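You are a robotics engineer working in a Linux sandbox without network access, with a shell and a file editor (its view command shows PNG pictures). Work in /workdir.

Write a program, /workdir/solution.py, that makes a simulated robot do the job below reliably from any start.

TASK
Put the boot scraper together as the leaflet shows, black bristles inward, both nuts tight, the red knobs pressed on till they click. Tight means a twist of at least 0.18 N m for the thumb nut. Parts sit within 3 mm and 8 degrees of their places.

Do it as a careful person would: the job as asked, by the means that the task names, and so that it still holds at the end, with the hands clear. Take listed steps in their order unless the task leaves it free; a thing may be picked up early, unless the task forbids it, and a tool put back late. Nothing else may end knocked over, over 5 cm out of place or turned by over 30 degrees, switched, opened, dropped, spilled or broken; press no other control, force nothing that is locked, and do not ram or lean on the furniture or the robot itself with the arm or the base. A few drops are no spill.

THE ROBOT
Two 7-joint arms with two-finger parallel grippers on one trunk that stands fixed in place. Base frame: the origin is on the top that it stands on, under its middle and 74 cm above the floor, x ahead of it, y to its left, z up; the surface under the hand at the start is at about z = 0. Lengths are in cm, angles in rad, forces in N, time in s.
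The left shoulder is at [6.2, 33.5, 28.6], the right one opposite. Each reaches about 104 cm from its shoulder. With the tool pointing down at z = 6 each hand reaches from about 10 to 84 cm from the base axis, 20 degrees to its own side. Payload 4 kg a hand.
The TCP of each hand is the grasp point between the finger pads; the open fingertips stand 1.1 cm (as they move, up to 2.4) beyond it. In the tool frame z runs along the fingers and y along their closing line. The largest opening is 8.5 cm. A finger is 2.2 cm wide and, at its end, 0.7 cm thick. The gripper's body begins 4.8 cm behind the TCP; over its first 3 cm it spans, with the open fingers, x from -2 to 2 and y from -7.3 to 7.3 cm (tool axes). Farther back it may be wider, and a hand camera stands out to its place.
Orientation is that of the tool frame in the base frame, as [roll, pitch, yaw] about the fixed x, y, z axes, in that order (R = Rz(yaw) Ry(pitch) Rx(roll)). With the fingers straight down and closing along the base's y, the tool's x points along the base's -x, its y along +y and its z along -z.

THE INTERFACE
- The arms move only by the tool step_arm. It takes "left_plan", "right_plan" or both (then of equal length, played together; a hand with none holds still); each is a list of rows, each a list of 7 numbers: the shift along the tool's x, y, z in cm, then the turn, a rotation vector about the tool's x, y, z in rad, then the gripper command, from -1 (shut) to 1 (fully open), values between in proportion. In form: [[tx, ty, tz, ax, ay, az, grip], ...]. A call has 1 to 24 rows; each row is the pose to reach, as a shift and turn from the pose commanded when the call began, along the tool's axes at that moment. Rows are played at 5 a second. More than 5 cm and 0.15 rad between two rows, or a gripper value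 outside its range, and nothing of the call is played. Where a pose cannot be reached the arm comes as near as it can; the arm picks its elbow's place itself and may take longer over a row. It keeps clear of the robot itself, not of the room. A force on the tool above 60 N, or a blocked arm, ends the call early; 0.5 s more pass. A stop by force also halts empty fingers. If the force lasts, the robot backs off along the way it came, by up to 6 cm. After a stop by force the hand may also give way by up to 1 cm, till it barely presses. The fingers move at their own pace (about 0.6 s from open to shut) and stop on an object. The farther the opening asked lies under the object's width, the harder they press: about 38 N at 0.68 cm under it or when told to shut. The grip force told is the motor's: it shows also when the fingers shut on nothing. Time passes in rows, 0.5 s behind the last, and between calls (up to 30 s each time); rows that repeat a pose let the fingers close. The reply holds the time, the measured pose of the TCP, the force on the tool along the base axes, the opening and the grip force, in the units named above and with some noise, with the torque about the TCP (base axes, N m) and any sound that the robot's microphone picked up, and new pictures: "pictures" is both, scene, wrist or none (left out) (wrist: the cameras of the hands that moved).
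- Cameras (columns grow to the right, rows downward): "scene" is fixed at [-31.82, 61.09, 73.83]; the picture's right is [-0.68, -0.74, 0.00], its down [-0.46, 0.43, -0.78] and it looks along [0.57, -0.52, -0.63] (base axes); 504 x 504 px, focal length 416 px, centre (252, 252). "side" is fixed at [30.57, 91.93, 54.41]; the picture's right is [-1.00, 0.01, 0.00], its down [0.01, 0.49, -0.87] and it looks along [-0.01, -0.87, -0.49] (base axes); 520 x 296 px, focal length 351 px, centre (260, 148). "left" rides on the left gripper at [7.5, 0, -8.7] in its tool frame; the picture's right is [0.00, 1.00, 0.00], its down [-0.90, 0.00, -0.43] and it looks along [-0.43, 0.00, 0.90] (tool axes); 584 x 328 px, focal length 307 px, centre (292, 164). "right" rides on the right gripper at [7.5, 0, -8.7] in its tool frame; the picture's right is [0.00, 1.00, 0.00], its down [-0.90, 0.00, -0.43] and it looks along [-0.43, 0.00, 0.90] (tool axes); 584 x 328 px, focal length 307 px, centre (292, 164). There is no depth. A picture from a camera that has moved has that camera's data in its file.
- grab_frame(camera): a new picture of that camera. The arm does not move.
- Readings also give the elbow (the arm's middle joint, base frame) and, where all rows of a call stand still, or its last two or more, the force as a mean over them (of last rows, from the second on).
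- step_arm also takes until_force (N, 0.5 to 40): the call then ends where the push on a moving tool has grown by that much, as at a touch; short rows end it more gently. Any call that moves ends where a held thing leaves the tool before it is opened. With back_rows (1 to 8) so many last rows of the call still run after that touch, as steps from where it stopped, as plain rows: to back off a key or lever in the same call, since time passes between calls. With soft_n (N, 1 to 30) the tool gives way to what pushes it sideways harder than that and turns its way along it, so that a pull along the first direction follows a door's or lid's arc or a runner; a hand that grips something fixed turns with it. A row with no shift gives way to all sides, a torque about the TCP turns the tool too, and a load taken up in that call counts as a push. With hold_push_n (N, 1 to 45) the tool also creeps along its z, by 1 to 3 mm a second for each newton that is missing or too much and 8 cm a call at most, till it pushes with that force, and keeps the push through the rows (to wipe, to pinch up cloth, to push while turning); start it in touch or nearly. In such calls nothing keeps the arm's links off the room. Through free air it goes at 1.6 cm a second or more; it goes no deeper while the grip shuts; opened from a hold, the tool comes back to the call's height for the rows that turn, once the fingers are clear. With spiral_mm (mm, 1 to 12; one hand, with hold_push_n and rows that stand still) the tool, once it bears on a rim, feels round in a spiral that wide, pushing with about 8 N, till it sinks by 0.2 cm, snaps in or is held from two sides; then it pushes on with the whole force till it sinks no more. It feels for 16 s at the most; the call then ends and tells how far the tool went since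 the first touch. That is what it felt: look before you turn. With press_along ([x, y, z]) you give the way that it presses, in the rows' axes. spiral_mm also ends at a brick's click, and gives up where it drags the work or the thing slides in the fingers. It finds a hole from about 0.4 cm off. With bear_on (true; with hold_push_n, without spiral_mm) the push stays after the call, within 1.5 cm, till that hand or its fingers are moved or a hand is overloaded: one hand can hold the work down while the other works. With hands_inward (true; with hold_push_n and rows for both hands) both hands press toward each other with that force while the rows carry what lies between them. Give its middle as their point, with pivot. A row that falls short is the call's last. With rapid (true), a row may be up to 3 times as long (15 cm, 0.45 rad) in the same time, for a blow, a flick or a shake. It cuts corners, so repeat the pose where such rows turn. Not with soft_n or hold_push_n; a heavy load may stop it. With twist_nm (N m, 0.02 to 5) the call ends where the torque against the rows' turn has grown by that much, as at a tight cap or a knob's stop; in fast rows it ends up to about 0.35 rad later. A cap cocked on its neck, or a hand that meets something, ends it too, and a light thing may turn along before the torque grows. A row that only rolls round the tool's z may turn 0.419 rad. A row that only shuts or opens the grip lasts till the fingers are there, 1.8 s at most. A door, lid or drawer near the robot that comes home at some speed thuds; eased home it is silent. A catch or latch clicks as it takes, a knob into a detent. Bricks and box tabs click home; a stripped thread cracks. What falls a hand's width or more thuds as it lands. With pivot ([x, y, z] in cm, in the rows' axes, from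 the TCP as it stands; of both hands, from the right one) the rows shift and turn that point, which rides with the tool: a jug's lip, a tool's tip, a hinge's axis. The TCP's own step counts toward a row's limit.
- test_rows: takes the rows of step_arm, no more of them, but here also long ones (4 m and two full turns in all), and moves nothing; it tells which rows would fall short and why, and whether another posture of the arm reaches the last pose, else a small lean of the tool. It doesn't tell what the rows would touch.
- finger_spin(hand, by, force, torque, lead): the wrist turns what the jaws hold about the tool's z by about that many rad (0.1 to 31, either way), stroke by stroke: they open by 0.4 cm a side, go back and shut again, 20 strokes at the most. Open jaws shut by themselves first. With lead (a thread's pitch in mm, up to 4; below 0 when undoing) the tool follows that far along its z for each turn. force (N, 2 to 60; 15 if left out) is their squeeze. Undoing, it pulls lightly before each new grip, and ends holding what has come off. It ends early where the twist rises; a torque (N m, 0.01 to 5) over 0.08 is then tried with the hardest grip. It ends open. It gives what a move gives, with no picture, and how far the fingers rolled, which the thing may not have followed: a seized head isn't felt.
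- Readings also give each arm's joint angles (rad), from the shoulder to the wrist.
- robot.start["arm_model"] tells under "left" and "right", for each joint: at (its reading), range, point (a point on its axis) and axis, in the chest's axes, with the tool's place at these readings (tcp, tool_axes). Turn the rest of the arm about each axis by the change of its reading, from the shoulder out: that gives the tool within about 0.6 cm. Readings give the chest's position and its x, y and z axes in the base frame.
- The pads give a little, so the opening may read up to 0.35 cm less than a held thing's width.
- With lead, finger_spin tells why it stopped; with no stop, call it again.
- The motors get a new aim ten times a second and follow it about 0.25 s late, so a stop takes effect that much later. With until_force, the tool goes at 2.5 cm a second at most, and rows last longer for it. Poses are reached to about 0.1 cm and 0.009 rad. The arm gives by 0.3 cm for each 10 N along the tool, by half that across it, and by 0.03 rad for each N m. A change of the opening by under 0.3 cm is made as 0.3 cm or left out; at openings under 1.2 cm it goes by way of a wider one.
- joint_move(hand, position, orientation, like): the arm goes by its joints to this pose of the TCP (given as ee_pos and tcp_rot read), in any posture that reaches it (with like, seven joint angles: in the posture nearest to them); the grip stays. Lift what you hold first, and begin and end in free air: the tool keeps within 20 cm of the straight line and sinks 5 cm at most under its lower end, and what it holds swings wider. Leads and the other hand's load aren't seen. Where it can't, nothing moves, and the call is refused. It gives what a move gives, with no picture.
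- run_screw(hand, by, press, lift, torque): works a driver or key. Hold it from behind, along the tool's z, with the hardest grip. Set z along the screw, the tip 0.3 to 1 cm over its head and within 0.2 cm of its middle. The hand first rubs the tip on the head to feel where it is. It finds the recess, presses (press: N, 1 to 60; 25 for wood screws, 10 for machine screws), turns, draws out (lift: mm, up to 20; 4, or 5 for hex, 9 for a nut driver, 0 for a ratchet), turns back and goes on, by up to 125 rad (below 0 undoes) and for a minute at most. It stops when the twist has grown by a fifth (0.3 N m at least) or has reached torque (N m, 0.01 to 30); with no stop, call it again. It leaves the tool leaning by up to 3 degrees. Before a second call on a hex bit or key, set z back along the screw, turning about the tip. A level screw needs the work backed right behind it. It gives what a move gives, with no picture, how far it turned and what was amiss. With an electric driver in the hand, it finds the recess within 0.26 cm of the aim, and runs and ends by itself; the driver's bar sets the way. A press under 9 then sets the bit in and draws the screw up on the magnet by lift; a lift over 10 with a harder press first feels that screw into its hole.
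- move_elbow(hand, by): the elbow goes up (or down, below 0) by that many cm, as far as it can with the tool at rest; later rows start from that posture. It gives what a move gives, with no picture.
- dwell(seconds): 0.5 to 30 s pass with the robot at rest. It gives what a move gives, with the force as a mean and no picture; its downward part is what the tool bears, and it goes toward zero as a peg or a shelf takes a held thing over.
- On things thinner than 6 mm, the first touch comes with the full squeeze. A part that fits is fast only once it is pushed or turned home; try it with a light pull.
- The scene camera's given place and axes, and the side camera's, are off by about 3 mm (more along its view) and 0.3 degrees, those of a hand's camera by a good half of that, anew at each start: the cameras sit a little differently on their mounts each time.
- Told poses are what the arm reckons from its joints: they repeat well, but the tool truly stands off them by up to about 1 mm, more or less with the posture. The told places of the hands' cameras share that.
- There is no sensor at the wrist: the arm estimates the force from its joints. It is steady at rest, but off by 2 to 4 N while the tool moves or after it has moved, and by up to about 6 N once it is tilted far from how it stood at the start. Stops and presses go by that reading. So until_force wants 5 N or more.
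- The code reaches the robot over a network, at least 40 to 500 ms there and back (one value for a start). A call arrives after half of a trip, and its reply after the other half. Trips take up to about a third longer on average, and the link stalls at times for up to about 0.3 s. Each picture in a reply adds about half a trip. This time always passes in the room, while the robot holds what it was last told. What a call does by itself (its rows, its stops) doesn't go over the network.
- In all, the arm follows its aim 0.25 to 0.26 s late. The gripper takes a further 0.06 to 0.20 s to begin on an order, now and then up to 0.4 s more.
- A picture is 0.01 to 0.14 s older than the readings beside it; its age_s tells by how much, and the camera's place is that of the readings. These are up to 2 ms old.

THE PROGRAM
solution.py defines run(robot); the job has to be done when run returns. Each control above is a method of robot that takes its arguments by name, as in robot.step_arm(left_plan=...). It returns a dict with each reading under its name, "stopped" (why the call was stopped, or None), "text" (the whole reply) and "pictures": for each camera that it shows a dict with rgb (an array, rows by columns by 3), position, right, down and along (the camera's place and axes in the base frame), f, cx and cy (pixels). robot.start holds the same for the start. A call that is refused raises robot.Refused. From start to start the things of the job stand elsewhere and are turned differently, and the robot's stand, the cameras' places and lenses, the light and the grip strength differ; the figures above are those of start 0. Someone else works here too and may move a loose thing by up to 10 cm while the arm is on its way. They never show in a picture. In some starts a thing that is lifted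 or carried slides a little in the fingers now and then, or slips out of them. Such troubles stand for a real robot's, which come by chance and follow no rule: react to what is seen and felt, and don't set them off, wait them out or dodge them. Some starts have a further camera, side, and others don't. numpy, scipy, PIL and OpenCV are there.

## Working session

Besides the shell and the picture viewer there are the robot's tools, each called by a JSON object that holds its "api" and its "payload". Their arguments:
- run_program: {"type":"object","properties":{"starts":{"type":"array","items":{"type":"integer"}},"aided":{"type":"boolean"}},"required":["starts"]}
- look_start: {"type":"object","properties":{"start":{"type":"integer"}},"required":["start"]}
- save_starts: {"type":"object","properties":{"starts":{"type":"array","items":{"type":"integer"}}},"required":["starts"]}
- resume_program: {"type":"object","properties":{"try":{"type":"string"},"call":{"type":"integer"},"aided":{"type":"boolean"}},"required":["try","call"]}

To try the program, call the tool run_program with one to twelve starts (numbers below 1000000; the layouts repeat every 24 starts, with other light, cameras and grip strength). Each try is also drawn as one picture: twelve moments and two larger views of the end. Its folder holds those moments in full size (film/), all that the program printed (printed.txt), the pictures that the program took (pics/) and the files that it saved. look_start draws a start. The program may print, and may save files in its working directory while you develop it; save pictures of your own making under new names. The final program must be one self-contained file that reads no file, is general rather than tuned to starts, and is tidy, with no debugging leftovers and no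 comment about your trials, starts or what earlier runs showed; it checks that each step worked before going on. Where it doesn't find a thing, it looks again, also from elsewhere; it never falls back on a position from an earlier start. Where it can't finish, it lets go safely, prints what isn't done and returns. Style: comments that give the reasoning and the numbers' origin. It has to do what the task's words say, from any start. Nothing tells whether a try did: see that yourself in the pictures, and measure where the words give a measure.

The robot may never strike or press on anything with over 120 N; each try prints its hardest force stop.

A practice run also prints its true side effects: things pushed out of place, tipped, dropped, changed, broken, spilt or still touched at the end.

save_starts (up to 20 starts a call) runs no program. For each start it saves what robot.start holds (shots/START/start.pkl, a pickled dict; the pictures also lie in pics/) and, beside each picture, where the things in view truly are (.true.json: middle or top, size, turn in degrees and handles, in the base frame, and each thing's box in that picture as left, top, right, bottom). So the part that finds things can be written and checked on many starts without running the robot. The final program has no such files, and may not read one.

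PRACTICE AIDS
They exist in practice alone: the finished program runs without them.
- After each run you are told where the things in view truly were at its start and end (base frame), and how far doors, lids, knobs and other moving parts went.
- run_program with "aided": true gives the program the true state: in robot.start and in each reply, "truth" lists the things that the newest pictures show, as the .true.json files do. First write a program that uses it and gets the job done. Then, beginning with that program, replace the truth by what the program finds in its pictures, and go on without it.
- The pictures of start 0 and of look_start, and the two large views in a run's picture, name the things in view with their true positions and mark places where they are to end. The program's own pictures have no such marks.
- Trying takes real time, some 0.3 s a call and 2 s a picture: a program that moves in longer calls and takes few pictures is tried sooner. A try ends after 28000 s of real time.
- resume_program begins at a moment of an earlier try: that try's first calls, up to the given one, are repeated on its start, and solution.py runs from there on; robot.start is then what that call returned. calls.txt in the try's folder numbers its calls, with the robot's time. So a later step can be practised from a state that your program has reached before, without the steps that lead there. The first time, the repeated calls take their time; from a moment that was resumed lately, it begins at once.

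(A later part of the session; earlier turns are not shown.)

View /workdir/tmp/a.png

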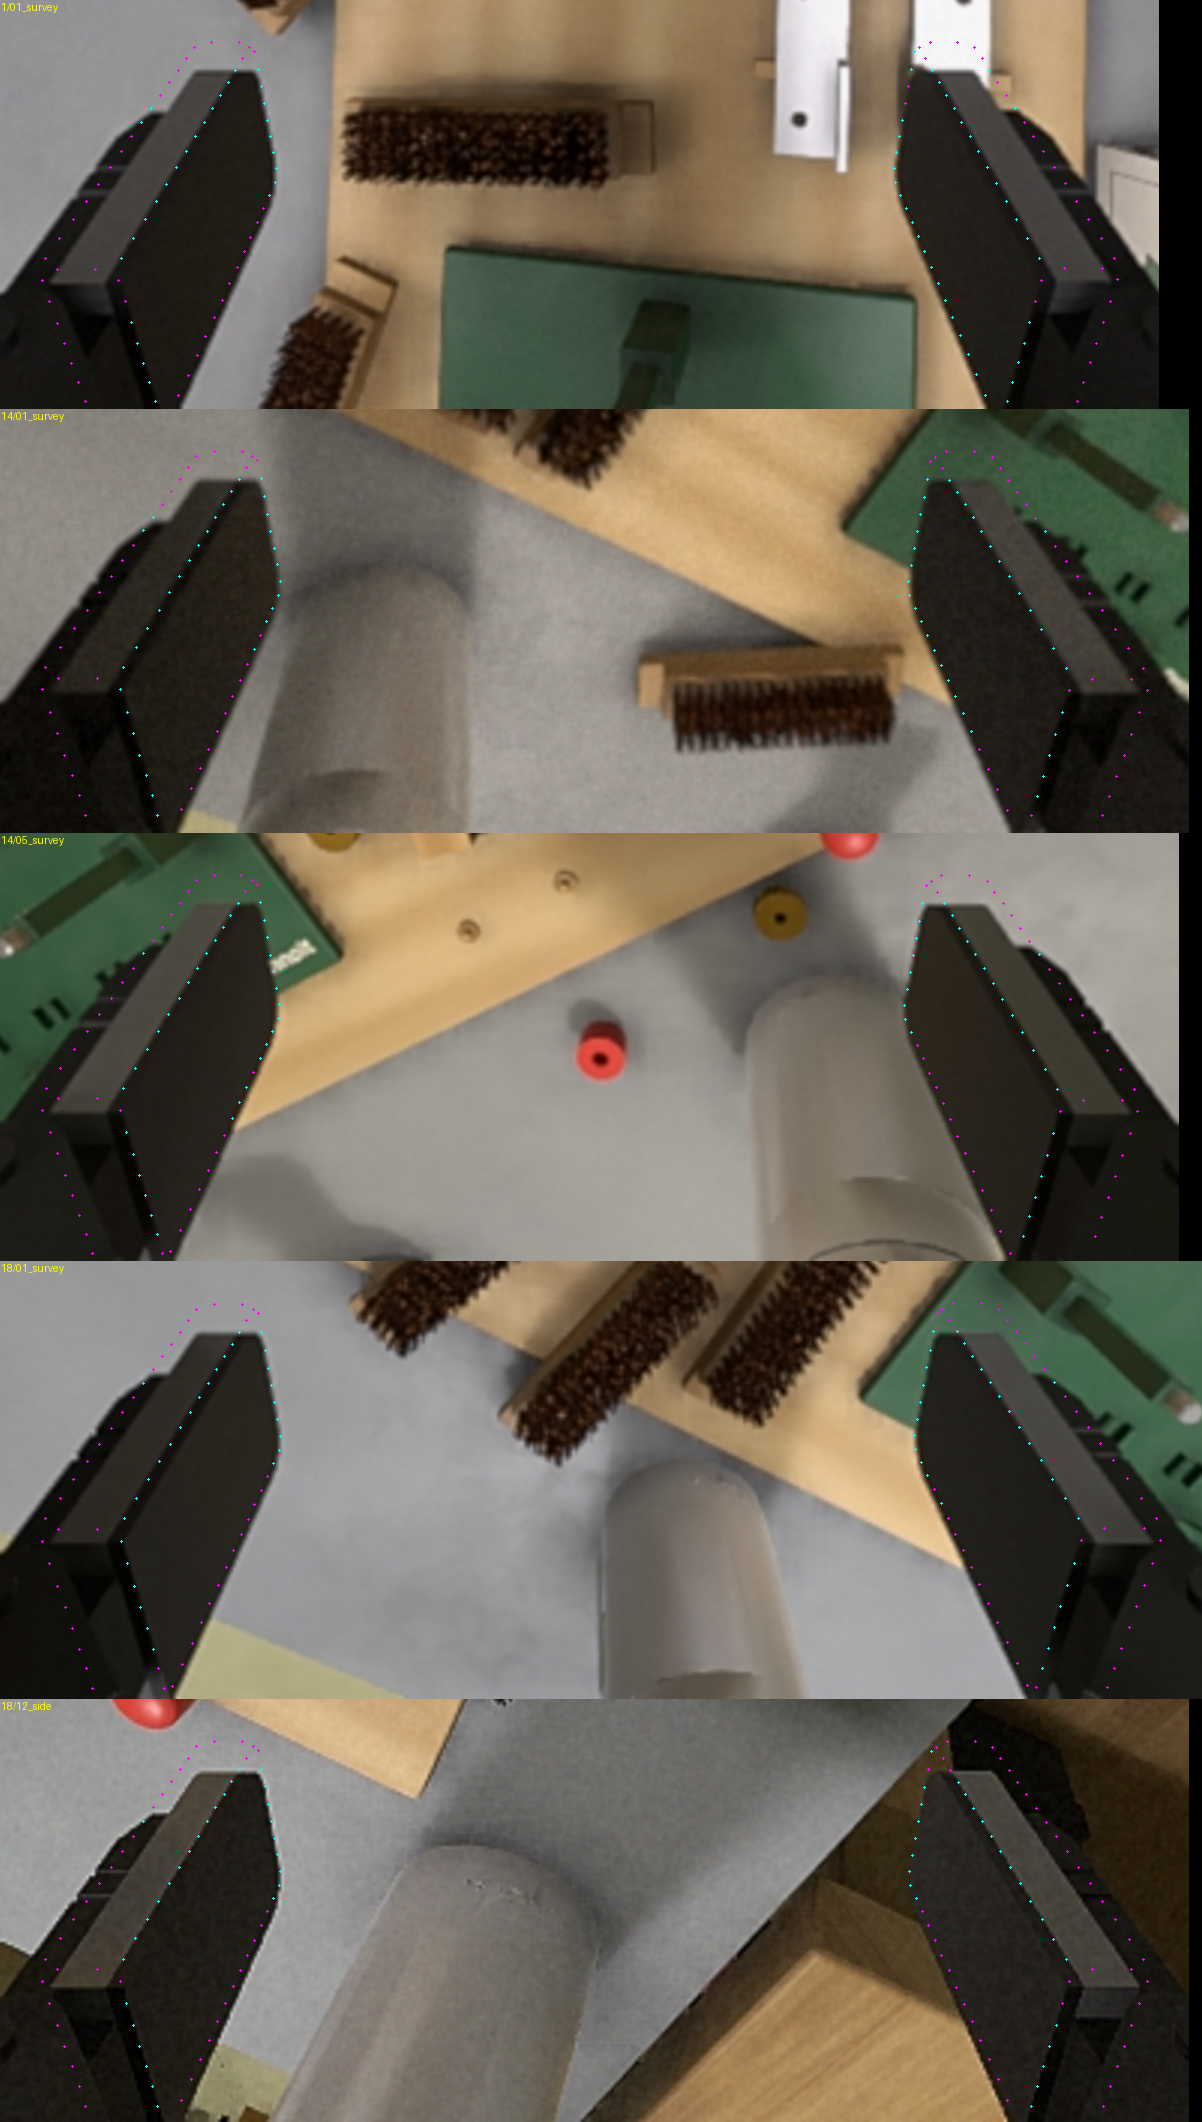

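```bash
cd /workdir && ls && wc -l dev/src/*.py dev/*.py && cat dev/build.sh
```

```text
dev
pics
runs
shots
solution.py
start0
tmp
   21 dev/src/00_head.py
   82 dev/src/10_poses.py
  167 dev/src/20_shapes.py
  104 dev/src/30_models.py
  274 dev/src/40_arms.py
  260 dev/src/50_vision.py
   70 dev/d1.py
   89 dev/dimfit.py
   18 dev/e1.py
   32 dev/e2.py
   15 dev/e3.py
   16 dev/e4.py
   37 dev/e5.py
   18 dev/e6.py
   26 dev/e7.py
   37 dev/e8.py
   25 dev/fake.py
   29 dev/fit_base.py
   34 dev/fit_parts.py
   56 dev/lib.py
   36 dev/viz.py
   93 dev/xlib.py
 1539 total
#!/bin/bash
cd /workdir; cat dev/src/*.py "$@" > solution.py; python3 -c "import ast;ast.parse(open('solution.py').read())" && wc -l solution.py
```

```bash
cd /workdir && cat dev/src/00_head.py dev/src/10_poses.py dev/src/20_shapes.py dev/src/30_models.py
```

```text
"""Puts the boot scraper together as its leaflet shows.

Order: three sole brushes, two clamp bars, two thumb nuts, two lower and two
upper side brushes, two red knobs.

Every thing is a model of boxes and cylinders. The same models are matched to
the hand cameras' pictures, to find the things, and tested against the arms, to
plan grasps and paths. Each part is looked at before it is taken, in the hand,
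and on its seat. A part that lies badly is first put down the right way up.

Lengths are in cm, forces in N, angles in rad; a pose is a 4 x 4 matrix.
"""
import functools
import heapq
import itertools

import cv2
import numpy as np
from scipy import ndimage
from scipy.spatial.transform import Rotation


# ------------------------------------------------------------------ poses

DEG = np.pi / 180
X, Y, Z = np.eye(3)
SIGNS = (1, -1)


def turn(axis, angle=1.0):
    """Rotation by angle * |axis|; an array of angles gives an array of poses."""
    vector = np.asarray(angle, float)[..., None] * np.asarray(axis, float)
    pose = np.tile(np.eye(4), vector.shape[:-1] + (1, 1))
    matrix = Rotation.from_rotvec(vector.reshape(-1, 3)).as_matrix()
    pose[..., :3, :3] = matrix.reshape(vector.shape[:-1] + (3, 3))
    return pose


def shift(x, y, z):
    pose = np.eye(4)
    pose[:3, 3] = x, y, z
    return pose


def frame(z_axis, x_hint, origin):
    """The pose with this z axis whose x axis is nearest to the hint."""
    z_axis = unit(z_axis)
    y_axis = np.cross(z_axis, x_hint)
    if np.linalg.norm(y_axis) < 1e-6:
        y_axis = np.cross(z_axis, np.roll(x_hint, 1))
    y_axis = unit(y_axis)
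    pose = shift(*origin)
    pose[:3, :3] = np.column_stack([np.cross(y_axis, z_axis), y_axis, z_axis])
    return pose


def inverse(pose):
    return np.linalg.inv(pose)


def apply(pose, points):
    """Points (n x 3) or one point, moved by one pose or by each of several."""
    points = np.asarray(points, float)
    origin = pose[..., :3, 3] if points.ndim == 1 else pose[..., None, :3, 3]
    return points @ np.swapaxes(pose[..., :3, :3], -1, -2) + origin


def unit(vectors):
    vectors = np.asarray(vectors, float)
    return vectors / (np.linalg.norm(vectors, axis=-1, keepdims=True) + 1e-12)


def length(vectors):
    return np.linalg.norm(vectors, axis=-1)


def angle_between(a, b):
    return np.arccos(np.clip(np.sum(unit(a) * unit(b), axis=-1), -1, 1))


def rotation_vector(pose):
    return Rotation.from_matrix(pose[..., :3, :3]).as_rotvec()


def twisted(pose, twist, centre):
    """The pose turned by twist[3:] about a point, then shifted by twist[:3]."""
    return shift(*(centre + twist[:3])) @ turn(twist[3:]) @ shift(*-centre) @ pose


def twist_between(start, end, centre):
    """The twist about this point that takes one pose to the other."""
    motion = end @ inverse(start)
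    return np.r_[apply(motion, centre) - centre, rotation_vector(motion)]


def circle(count):
    return np.arange(count) * 2 * np.pi / count


def spaced(low, high, step):
    """From low to high, both included, at most a step apart."""
    return np.linspace(low, high, int(np.ceil(abs(high - low) / step - 1e-9)) + 1)


# ----------------------------------------------------------------- shapes

PAINTS = (OTHER, ROBOT, TABLE, PLANK, WOOD, GREEN, RED, BRASS, STEEL, BLACK, BROWN,
          HOLE) = range(12)


class Shape:
    """A union of painted solids: boxes, and cylinders along their own z."""

    def __init__(self, poses=(), halves=(), rounds=(), paints=()):
        self.poses = np.reshape(poses, (-1, 4, 4))
        self.halves = np.reshape(halves, (-1, 3))
        self.rounds = np.array(rounds, bool)
        self.paints = np.array(paints, int)

    def _fields(self):
        return self.poses, self.halves, self.rounds, self.paints

    def __len__(self):
        return len(self.paints)

    def __getitem__(self, which):
        return Shape(*(field[which] for field in self._fields()))

    def __add__(self, other):
        return Shape(*map(np.concatenate, zip(self._fields(), other._fields())))

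    def at(self, pose):
        return Shape(pose @ self.poses, self.halves, self.rounds, self.paints)

    def bounds(self):
        """The lower and upper corner of each solid's upright bounding box."""
        extent = np.einsum('kij,kj->ki', np.abs(self.poses[:, :3, :3]), self.halves)
        return self.poses[:, :3, 3] - extent, self.poses[:, :3, 3] + extent

    def near(self, points, reach):
        """The solids that may lie within this reach of the points."""
        points = np.reshape(points, (-1, 3))
        low, high = self.bounds()
        return self[np.all((low < points.max(0) + reach) & (high > points.min(0) - reach), 1)]

    def _local(self, points):
        return (points - self.poses[:, None, :3, 3]) @ self.poses[:, :3, :3]

    def distances(self, points):
        """Signed distance of each point (columns) from each solid (rows)."""
        local = self._local(points)
        out = np.abs(local) - self.halves[:, None]
        radial = length(local[self.rounds, :, :2]) - self.halves[self.rounds, :1]
        out[self.rounds, :, 0], out[self.rounds, :, 1] = radial, -np.inf
        return length(np.maximum(out, 0)) + np.minimum(out.max(-1), 0)

    def clearance(self, points, radii=0.0, enough=3.0):
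        """The least gap between the shape and these balls, capped at `enough`."""
        solids = self.near(points, enough + np.max(radii))
        if not len(solids):
            return enough
        gaps = solids.distances(points.reshape(-1, 3)).min(0).reshape(points.shape[:-1])
        return min(enough, float(np.min(gaps - radii)))

    def spans(self, origin, rays):
        """Where each ray (columns) enters and leaves each solid (rows); inf for a miss."""
        start = self._local(origin[None])
        along = rays @ self.poses[:, :3, :3]
        along = np.where(np.abs(along) < 1e-9, 1e-9, along)
        middle, half = -start / along, self.halves[:, None] / np.abs(along)
        enter, leave = (middle - half).max(-1), (middle + half).min(-1)
        k = self.rounds
        square = np.sum(along[k, :, :2] ** 2, -1)
        nearest = -np.sum(start[k, :, :2] * along[k, :, :2], -1) / square
        chord = nearest ** 2 - (np.sum(start[k, :, :2] ** 2, -1) - self.halves[k, :1] ** 2) / square
        chord = np.sign(chord) * np.sqrt(np.abs(chord))
        enter[k], leave[k] = np.maximum(enter[k], nearest - chord), np.minimum(leave[k], nearest + chord)
        miss = (leave < enter) | (leave < 0)
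        return np.where(miss, np.inf, enter), np.where(miss, np.inf, leave)

    def cast(self, origin, rays):
        """Depth and paint of what each ray meets first; inf and OTHER for nothing."""
        if not len(self):
            return np.full(len(rays), np.inf), np.full(len(rays), OTHER)
        enter = self.spans(origin, rays)[0]
        depth = enter.min(0)
        return depth, np.where(np.isfinite(depth), self.paints[enter.argmin(0)], OTHER)

    def corners(self):
        """The eight corners of each solid's own box."""
        return apply(self.poses, self.halves[:, None] * list(itertools.product(SIGNS, repeat=3)))

    def paint_at(self, points):
        """The paint of the last solid that holds each point; OTHER outside the shape."""
        inside = self.distances(points)[::-1] < 0
        return np.where(inside.any(0), self.paints[::-1][inside.argmax(0)], OTHER)

    def edges(self, step):
        """Samples on the edges that can show: point, direction, length and solid."""
        rows = []
        for k, (half, is_round) in enumerate(zip(self.halves, self.rounds)):
            if is_round:
                count = max(10, int(2 * np.pi * half[0] / step))
                for out, sign in itertools.product(apply(turn(Z, circle(count)), X), SIGNS):
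                    rows.append((k, out * half[0] + sign * half[2] * Z, out, Z, 2 * np.pi * half[0] / count))
                continue
            for along, a, b in ((X, Y, Z), (Y, Z, X), (Z, X, Y)):
                count = max(2, int(2 * (half @ along) / step))
                for t, s1, s2 in itertools.product((np.arange(count) + 0.5) / count * 2 - 1, SIGNS, SIGNS):
                    rows.append((k, half * (t * along + s1 * a + s2 * b), a, b, 2 * (half @ along) / count))
        solid, points, a, b, sizes = map(np.array, zip(*rows))
        points, a, b = (np.einsum('nij,nj->ni', self.poses[solid, :3, :3], v) for v in (points, a, b))
        points += self.poses[solid, :3, 3]
        # Where faces of one paint run on into each other, the four quadrants round
        # the line are alike in pairs, and no edge shows.
        p, q, r, s = (self.paint_at(points + 0.02 * (s1 * a + s2 * b)) for s1 in SIGNS for s2 in SIGNS)
        shows = ~((p == q) & (r == s) | (p == r) & (q == s)) & (np.min([p, q, r, s], 0) == OTHER)
        return points[shows], np.cross(a, b)[shows], sizes[shows], solid[shows]

    def flanks(self, eye, step):
        """Like edges(), for the lines where the cylinders' sides turn away from an eye."""
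        rows = [(np.zeros((0, 3)), np.zeros((0, 3)), np.zeros(0), np.zeros(0, int))]
        for k in np.flatnonzero(self.rounds & (self.paints != HOLE)):
            pose, (radius, _, half) = self.poses[k], self.halves[k]
            x, y, _ = (eye - pose[:3, 3]) @ pose[:3, :3]
            if np.hypot(x, y) > 1.5 * radius:
                count = max(2, int(2 * half / step))
                angles = np.arctan2(y, x) + np.repeat(SIGNS, count) * np.arccos(radius / np.hypot(x, y))
                heights = np.tile((np.arange(count) + 0.5) / count * 2 - 1, 2) * half
                points = apply(pose, np.c_[radius * np.cos(angles), radius * np.sin(angles), heights])
                rows.append((points, np.tile(pose[:3, 2], (2 * count, 1)),
                             np.full(2 * count, 2 * half / count), np.full(2 * count, k)))
        return tuple(map(np.concatenate, zip(*rows)))

    def surface(self, step):
        """Points on the solids' surfaces, at most a step apart."""
        clouds = []
        for pose, half, is_round in zip(self.poses, self.halves, self.rounds):
            if is_round:
                around = turn(Z, circle(max(8, int(2 * np.pi * half[0] / step) + 1)))
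                ring = apply(around, X * half[0])
                points = [ring + z * Z for z in spaced(-half[2], half[2], step)]
                points += [ring[::2] / 2 + z * Z for z in (-half[2], half[2])]
                points = np.concatenate(points)
            else:
                points = np.array(list(itertools.product(*(spaced(-h, h, step) for h in half))))
                points = points[np.any(np.abs(points) > half - 1e-6, 1)]
            clouds.append(apply(pose, points))
        return np.concatenate(clouds)


def box(paint, *spans):
    """A box from three spans (from, to); a single number h stands for (-h, h)."""
    spans = np.array([(-s, s) if np.isscalar(s) else s for s in spans], float)
    return Shape(shift(*spans.mean(1)), np.ptp(spans, axis=1) / 2, [False], [paint])


def rod(paint, radius, start, end):
    start, end = np.array(start, float), np.array(end, float)
    return Shape(frame(end - start, X, (start + end) / 2),
                 [radius, radius, length(end - start) / 2], [True], [paint])


def peg(paint, radius, x, y, bottom, top):
    return rod(paint, radius, (x, y, bottom), (x, y, top))


def union(shapes):
    return sum(shapes, Shape())


# ----------------------------------------------------------------- models
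# All sizes were measured in close pictures from the hand cameras.

# The scraper's frame: origin on the table under the plate's middle, x along the
# sole brushes and toward the leaflet, y along the line of the two posts.
BOARD_X, BOARD_Y, BOARD_TOP = 17.0, 44.0, 1.2
PLATE_X, PLATE_Y, PLATE_TOP = 10.4, 14.4, 2.4
LEDGE_TOP, STUD_X, STUD_TOP, PIN_Y = 3.4, 8.4, 5.2, 5.5
SOLE_PITCH = 5.0
POST_Y, PEDESTAL_TOP, POST_TOP, TIP_TOP = 12.2, 7.4, 14.3, 15.4


def scraper_base():
    solids = [box(GREEN, PLATE_X, PLATE_Y, (BOARD_TOP, PLATE_TOP))]
    for s in SIGNS:
        solids += [box(GREEN, (s * 7.55, s * 9.27), 7.0, (PLATE_TOP, LEDGE_TOP)),
                   peg(STEEL, 0.3, s * STUD_X, 0, LEDGE_TOP, STUD_TOP),
                   box(GREEN, 1.08, 1.08, (PLATE_TOP, PEDESTAL_TOP)).at(shift(0, s * POST_Y, 0)),
                   box(GREEN, 0.59, 0.59, (PEDESTAL_TOP, POST_TOP)).at(shift(0, s * POST_Y, 0)),
                   peg(STEEL, 0.37, 0, s * POST_Y, POST_TOP, TIP_TOP)]
        for t in SIGNS:
            solids.append(peg(STEEL, 0.29, s * STUD_X, t * PIN_Y, LEDGE_TOP, 4.1))
            solids += [box(GREEN, (s * 4.5, s * 5.9), (y + t * 1.66, y + t * 2.0), (PLATE_TOP, 3.05))
                       for y in (-SOLE_PITCH, 0, SOLE_PITCH)]
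    return union(solids)


BASE = scraper_base()
BOARD = box(PLANK, BOARD_X, BOARD_Y, (-1, BOARD_TOP))
WALL_X = 38.0
TABLE_TOP = box(TABLE, (-60, WALL_X), 90, (-4, 0))
# Keep-out zones of the work station: the leaflet, an A-frame 42 wide whose front
# rises 26.5 over 14.5 from the board's edge; the wall behind it; and the laundry
# basket, 13 high, beyond the board's left end.
LEAFLET = (box(OTHER, (0, 30.4), 21.2, (-3, 0)).at(shift(17.4, 0, 0) @ turn(Y, -61 * DEG))
           + box(OTHER, (31.5, WALL_X), 21.2, (0, 26.5)))
STATION = (LEAFLET + box(OTHER, (WALL_X, WALL_X + 20), 150, (-4, 150))
           + box(OTHER, (-18, 13), (45, 64), (0, 13)))

# Each part's long axis is its x, and z is up when it sits on the scraper.
SOLE_SHAPE = (box(WOOD, 7.45, 1.6, (0, 1.0)) + box(WOOD, 6.3, 1.6, (1.0, 1.8))
              + box(BROWN, 5.85, 1.35, (1.8, 4.4)))
BAR_SHAPE = (box(STEEL, 7.0, (-1.0, 1.9), (0, 0.3))
             + union(box(STEEL, (s * 2.8, s * 7.0), (1.6, 1.9), (0.3, 3.0)) for s in SIGNS)
             + union(peg(HOLE, 0.33, x, 0, -0.005, 0.305) for x in (-PIN_Y, 0, PIN_Y)))
NUT_SHAPE = (peg(BRASS, 1.32, 0, 0, 0.6, 1.6) + peg(BRASS, 0.7, 0, 0, 0, 0.6)
             + peg(HOLE, 0.3, 0, 0, -0.005, 1.605))
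SIDE_SHAPE = (box(WOOD, 5.5, 1.3, 1.7) + box(BLACK, 5.1, (1.3, 3.9), 1.38)
              + box(HOLE, 0.675, 0.675, 1.705))
KNOB_SHAPE = (peg(RED, 1.3, 0, 0, 0, 1.85) + peg(RED, 0.95, 0, 0, 1.85, 2.1)
              + peg(HOLE, 0.42, 0, 0, -0.005, 1.1))

# The robot's own fixed parts, in its base frame: the mast with its foot and
# bracket, and the two arms' columns.
MAST = (peg(ROBOT, 4.7, 0, 0, 0, 5) + peg(ROBOT, 3.8, 0, 0, 5, 9)
        + box(ROBOT, (-12, 8.2), 2.7, (8.5, 12)) + rod(ROBOT, 1.8, (0, 0, 10), (-20, 0, 90)))
SHOULDERS = {'left': np.array([6.0, 33.0, 28.58]), 'right': np.array([6.0, -33.0, 28.58])}
COLUMNS = union(peg(ROBOT, 4.7, x, y, 0, 22) + peg(ROBOT, 6.0, x, y, 22, z + 4.6)
                for x, y, z in SHOULDERS.values())

# The gripper, in the tool frame.
OPEN, PAD_LENGTH, PAD_HALF = 8.5, 3.75, 1.1
CAMERA = frame((-0.432, 0, 0.902), Y, (7.5, 0, -8.7))
WRIST_BODY = (peg(ROBOT, 3.9, 0, 0, -26, -10) + box(ROBOT, (-5.5, -3), 1.7, (-12, -8.2))
              + box(ROBOT, (3.7, 9.8), 1.8, (-12.5, -8.2))
              + box(ROBOT, (3.7, 8), 4.5, (-16.5, -13.5)))


def fingertip(gap):
    """How far the tips stand beyond the TCP: each finger swings on a 5.7 cm link."""
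    return 1.08 + 0.95 * (np.sqrt(5.715 ** 2 - (gap / 2 - 0.49) ** 2) - 4.3)


def fingers(gap):
    """The palm and, for each side, pad, finger, knuckle, inner and outer link."""
    def link(half_width, start, end):
        start, end = np.r_[0, start], np.r_[0, end]
        return box(ROBOT, half_width, 0.65, (0, length(end - start))).at(frame(end - start, X, start))

    tip, y = fingertip(gap), gap / 2
    solids = [box(ROBOT, 2.0, 3.8, (-10, -6.5)), box(ROBOT, 1.5, 2.0, (-6.5, -4.8))]
    for s in SIGNS:
        solids += [box(ROBOT, PAD_HALF, (s * y, s * (y + 0.7)), (tip - PAD_LENGTH, tip)),
                   box(ROBOT, 0.8, (s * (y + 0.7), s * (y + 1.35)), (tip - 4.5, tip - 0.6)),
                   box(ROBOT, 1.4, (s * y, s * (y + 2.9)), (tip - 5.6, tip - 4.45)),
                   link(1.8, (s * (y + 0.7), tip - 4.7), (s * 1.3, -8.5)),
                   link(1.5, (s * (y + 2.4), tip - 4.9), (s * (5.75 + 0.09 * gap), -6.9 - 0.3 * gap))]
    return union(solids)


@functools.lru_cache(None)
def gripper_balls(gap):
    """Points and radii that stand for the gripper in clearance tests.

    They lie densely on the fingertips, which work among thin pins. Elsewhere
    they are sparse and have a radius to make up for it.
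    """
    shape = fingers(gap)
    at_tip = shape.poses[:, 2, 3] > fingertip(gap) - 3
    clouds = shape[at_tip].surface(0.75), shape[~at_tip].surface(1.6), WRIST_BODY.surface(3.0)
    radii = np.repeat([0, 0.1, 0.5], [len(cloud) for cloud in clouds])
    return np.concatenate(clouds), radii
```

```bash
cd /workdir && cat dev/src/40_arms.py
```

```text
# ------------------------------------------------------------------- arms
# Each arm is a shoulder, an elbow and a wrist joined by straight links. Lengths,
# ranges and the joints' senses are those of the robot's arm model.

UPPER_ARM, FOREARM, HAND = 42.08, 31.43, 30.95
JOINT_LOW = np.array([-3.054, -2.199, -3.054, 0.035, -3.054, -2.042, -3.054])
JOINT_HIGH = np.array([3.054, 2.199, 3.054, 2.531, 3.054, 2.042, 3.054])
JOINT_SENSE = {'left': np.array([-1, 1, 1, 1, 1, 1, 1]), 'right': np.array([1, 1, -1, 1, -1, 1, -1])}
SWIVELS = np.linspace(-1.2, 1.2, 13)  # the elbow's turn about the shoulder-wrist line; 0 is up
LINK_RADIUS, WRIST_RADIUS = 4.8, 5.5
ROW_SHIFT, ROW_TURN, ROWS = 4.0, 0.13, 24  # a little under the limits of step_arm


class Setback(Exception):
    """A step went wrong, and may be tried again after a new look."""


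class Slipped(Setback):
    """The held part has left the fingers."""


def forward(side, posture):
    """Elbow, wrist and tool pose for joint angles (one set or several)."""
    q = np.moveaxis(np.asarray(posture) * JOINT_SENSE[side], -1, 0)
    upper = turn(Z, q[0]) @ turn(Y, q[1]) @ turn(Z, q[2])
    fore = upper @ turn(Y, q[3])
    tool = fore @ turn(Z, q[4]) @ turn(Y, q[5]) @ turn(Z, q[6] + np.pi)
    elbow = SHOULDERS[side] + UPPER_ARM * upper[..., :3, 2]
    wrist = elbow + FOREARM * fore[..., :3, 2]
    tool[..., :3, 3] = wrist + HAND * tool[..., :3, 2]
    return elbow, wrist, tool


def ball_joint(matrix):
    """Both sets of z-y-z angles that give these rotations."""
    first = np.arctan2(matrix[..., 1, 2], matrix[..., 0, 2])
    bend = np.arccos(np.clip(matrix[..., 2, 2], -1, 1))
    last = np.arctan2(matrix[..., 2, 1], -matrix[..., 2, 0])
    return (np.stack([first, bend, last], -1),
            np.stack([first - np.copysign(np.pi, first), -bend, last - np.copysign(np.pi, last)], -1))


def postures(side, tools):
    """For each tool pose, all postures that reach it and how awkward each is.

    Like all costs in planning, the awkwardness is the joint travel in rad that is
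    worth avoiding it. It is infinite out of reach. Column k is the same family of
    postures for every pose, so it follows the arm along a short path.
    """
    reach = tools[:, :3, 3] - HAND * tools[:, :3, 2] - SHOULDERS[side]
    span, line = length(reach)[:, None, None], unit(reach)[:, None]
    cosine = (span ** 2 + UPPER_ARM ** 2 - FOREARM ** 2) / (2 * span * UPPER_ARM)
    up = unit(Z - line * line[..., 2:])
    out = np.cos(SWIVELS)[:, None] * up + np.sin(SWIVELS)[:, None] * np.cross(line, up)
    upper = np.minimum(cosine, 1) * line + np.sqrt(np.maximum(1 - cosine ** 2, 0)) * out
    fore = unit(reach[:, None] - UPPER_ARM * upper)
    hinge = np.cross(out, line)
    upper_axes = np.stack([np.cross(hinge, upper), hinge, upper], -1)
    fore_axes = np.stack([np.cross(hinge, fore), hinge, fore], -1)
    wrist_axes = np.swapaxes(fore_axes, -1, -2) @ (tools[:, None, :3, :3] * [-1, -1, 1])
    bend = angle_between(upper, fore)[..., None]
    q = np.concatenate([np.concatenate([shoulder, bend, wrist], -1)
                        for shoulder in ball_joint(upper_axes) for wrist in ball_joint(wrist_axes)], 1)
    q *= JOINT_SENSE[side]
    room = np.minimum(q - JOINT_LOW, JOINT_HIGH - q)
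    cost = (2 * np.tile(SWIVELS, 4) ** 2 + 12 * np.sum(np.maximum(0.45 - room, 0) ** 2, -1)
            + 0.3 * (q[..., 2] ** 2 + q[..., 4] ** 2))
    # The real links have small offsets, so stay 0.07 rad inside the ranges, and keep the elbow bent.
    return q, np.where((room.min(-1) > 0.07) & (q[..., 3] > 0.25), cost, np.inf)


def drawn_in(side, toward, roll):
    """The posture with the upper arm upright, the forearm level and pointing toward
    a place, and the hand hanging 40 cm over the table: above all that stands there."""
    x, y, _ = toward - SHOULDERS[side]
    return np.r_[np.array([np.arctan2(y, x), 0, 0, np.pi / 2, 0, np.pi / 2]) * JOINT_SENSE[side][:6], roll]


def effort(start, end):
    """The cost of a joint move: a fixed part, and the angle of its busiest joint."""
    return 1.0 + np.abs(end - start).max(-1)


def joint_path(start, end):
    """Postures 0.04 rad apart, which is 3 cm at the tool at the most."""
    return np.linspace(start, end, 3 + int(np.abs(end - start).max() / 0.04))


def along_line(start, end, count):
    """So many poses, evenly from one pose to another, both included."""
    part = np.linspace(0, 1, count)
    poses = start @ turn(rotation_vector(inverse(start) @ end), part)
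    poses[:, :3, 3] = start[:3, 3] + part[:, None] * (end - start)[:3, 3]
    return poses


class Arm:
    """One arm: its last readings, its clearances and its moves."""

    def __init__(self, body, side):
        self.body, self.side = body, side
        self.opening = OPEN   # as commanded; `gap` is as measured
        self.load = None      # points on the held part, in the tool frame
        self.mount = np.eye(4)  # the hand camera's true place, seen from its told place
        self.rest = None      # the posture in which it waits for the other arm
        self.read(body.robot.start)

    def read(self, reply):
        self.tool = shift(*reply[self.side + '_ee_pos'])
        self.tool[:3, :3] = Rotation.from_euler('xyz', reply[self.side + '_tcp_rot']).as_matrix()
        self.posture = np.array(reply[self.side + '_joint angles'], float)
        self.force = np.array(reply[self.side + '_ft_force'], float)
        self.gap = float(np.clip(reply[self.side + '_finger_gap'], 0, OPEN))

    @property
    def other(self):
        return next(arm for arm in self.body.arms if arm is not self)

    def shape(self, posture=None):
        """The arm as an obstacle, as it stands or in another posture."""
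        elbow, wrist, tool = forward(self.side, self.posture if posture is None else posture)
        if posture is None:
            tool = self.tool
        joints = [SHOULDERS[self.side], elbow, wrist, apply(tool, -26 * Z)]
        links = [rod(ROBOT, WRIST_RADIUS, a - 4 * unit(b - a), b + 4 * unit(b - a))
                 for a, b in zip(joints, joints[1:])]
        return union(links) + (fingers(self.gap) + WRIST_BODY).at(tool)

    def tool_path(self, path):
        """The tool's poses along a path; where it starts here, the model's error is faded out."""
        tools = forward(self.side, path)[2]
        if np.array_equal(path[0], self.posture):
            tools[:, :3, 3] += np.linspace(1, 0, len(path))[:, None] * (self.tool - tools[0])[:3, 3]
        return tools

    def link_clearance(self, path, obstacles):
        """The least gap between the links and the obstacles, in these postures."""
        elbow, wrist, _ = forward(self.side, path)
        # The first 15 cm of the upper arm are left out: they touch the arm's own column.
        points = ([SHOULDERS[self.side] + t * (elbow - SHOULDERS[self.side]) for t in spaced(0.4, 1, 0.1)]
                  + [elbow + t * (wrist - elbow) for t in spaced(0.15, 1, 0.13)])
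        radii = np.r_[np.full(len(points) - 1, LINK_RADIUS), WRIST_RADIUS]
        return obstacles.clearance(np.stack(points, -2), radii)

    def clearance(self, path, obstacles):
        """The least gap of links, gripper and load along a path of postures."""
        points, radii = gripper_balls(round(self.gap, 1))
        if self.load is not None:
            points, radii = np.r_[points, self.load], np.r_[radii, np.zeros(len(self.load))]
        tools = self.tool_path(path)
        gaps = [obstacles.clearance(apply(tools[i:i + 4], points), radii) for i in range(0, len(tools), 4)]
        return min(self.link_clearance(path, obstacles), *gaps)

    def route(self, goal, obstacles, refused):
        """The quickest clear chain of joint moves to a posture, or None.

        Besides going straight, the arm may rise before it sets off, come down from
        above, or draw itself in as at rest and swing round.
        """
        nodes = [self.posture, goal]
        for end in nodes[:2]:
            raised = np.array([shift(0, 0, rise) for rise in (5, 12, 22, 32)]) @ self.tool_path(end[None])
            for options, costs in zip(*postures(self.side, raised)):
                costs = costs + 3 * effort(end, options)
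                if np.isfinite(costs.min()):
                    nodes.append(options[costs.argmin()])
            nodes.append(drawn_in(self.side, forward(self.side, end)[1], end[6]))
        # An end may lie nearer to things than the 1.5 cm kept elsewhere.
        margins = [min(1.5, self.clearance(end[None], obstacles) - 0.2) for end in nodes[:2]]
        margins += [1.5] * (len(nodes) - 2)

        def is_clear(i, j):
            path = joint_path(nodes[i], nodes[j])
            return (not any(np.abs(path - middle).max(1).min() < 0.15 for middle in refused)
                    and self.clearance(path, obstacles) >= min(margins[i], margins[j]))

        queue, reached = [(0.0, [0])], set()
        while queue:
            cost, chain = heapq.heappop(queue)
            last = chain[-1]
            if last in reached or (last != 0 and not is_clear(chain[-2], last)):
                continue
            if last == 1:
                return [step for i, j in zip(chain, chain[1:]) for step in self.legs(nodes[i], nodes[j])]
            reached.add(last)
            for i in set(range(len(nodes))) - reached:
                heapq.heappush(queue, (cost + effort(nodes[last], nodes[i]), chain + [i]))
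        return None

    def legs(self, start, end):
        """A joint move, halved till joint_move takes it as it is: it won't stray
        20 cm from the straight line, nor sink 5 cm under its ends."""
        places = forward(self.side, joint_path(start, end))[2][:, :3, 3]
        stray = length(places[:, None] - np.linspace(places[0], places[-1], 20)).min(1).max()
        if stray < 15 and places[:, 2].min() > places[[0, -1], 2].min() - 3:
            return [end]
        return self.legs(start, (start + end) / 2) + self.legs((start + end) / 2, end)

    def travel(self, posture, obstacles):
        """Goes to a posture through free air."""
        refused = []
        while len(refused) < 4:
            chain = self.route(posture, obstacles, refused)
            if chain is None:
                break
            try:
                for step in chain:
                    tool = forward(self.side, step)[2]
                    reply = self.body.call(
                        'joint_move', hand=self.side, position=tool[:3, 3].tolist(), like=step.tolist(),
                        orientation=Rotation.from_matrix(tool[:3, :3]).as_euler('xyz').tolist())
                    self.check_load(reply)
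                    if reply['stopped']:
                        raise Setback('the arm was stopped on its way: ' + reply['stopped'])
                return
            except self.body.robot.Refused:
                refused.append((self.posture + step) / 2)
        raise Setback('no clear way for the %s arm' % self.side)

    def check_load(self, reply):
        if self.load is not None and (self.gap < 0.15 or 'left' in (reply['stopped'] or '').split()[2:]):
            raise Slipped('the part slipped from the fingers')

    def rows(self, poses, openings=None):
        """Rows of step_arm for these tool poses."""
        steps = inverse(self.tool) @ np.array(poses)
        grips = np.broadcast_to(self.opening if openings is None else openings, len(steps))
        return np.c_[steps[:, :3, 3], rotation_vector(steps), grips / OPEN * 2 - 1].tolist()

    def play(self, rows, **options):
        """One call of step_arm; tells why it stopped, if it did."""
        reply = self.body.call('step_arm', **{self.side + '_plan': rows}, **options)
        self.check_load(reply)
        return reply['stopped']

    def line_to(self, goal, step=ROW_SHIFT):
        rows = max(length((goal - self.tool)[:3, 3]) / step,
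                   length(rotation_vector(inverse(self.tool) @ goal)) / ROW_TURN)
        return along_line(self.tool, goal, int(rows) + 2)[1:]

    def slide(self, goal, step=ROW_SHIFT, **options):
        """Goes straight to a tool pose; tells why it stopped, if it did."""
        while True:
            poses = self.line_to(goal, step)
            stopped = self.play(self.rows(poses[:ROWS]), **options)
            if stopped or len(poses) <= ROWS:
                return stopped
            if length((poses[ROWS - 1] - self.tool)[:3, 3]) > 2:
                raise Setback('the %s arm fell short' % self.side)

    def can_slide(self, *goals):
        reply = self.body.robot.test_rows(**{self.side + '_plan': self.rows(goals)})
        return 'fall short' not in reply['text']

    def open_to(self, opening):
        self.opening = float(np.clip(opening, 0, OPEN))
        self.play(self.rows([self.tool] * 2))


class Body:
    """The robot: both arms, kept up to date with every reply."""

    def __init__(self, robot):
        self.robot = robot
        self.reply = robot.start
        self.arms = [Arm(self, side) for side in SHOULDERS]

    def call(self, name, **arguments):
        self.reply = getattr(self.robot, name)(**arguments)
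        for arm in self.arms:
            arm.read(self.reply)
        return self.reply
```

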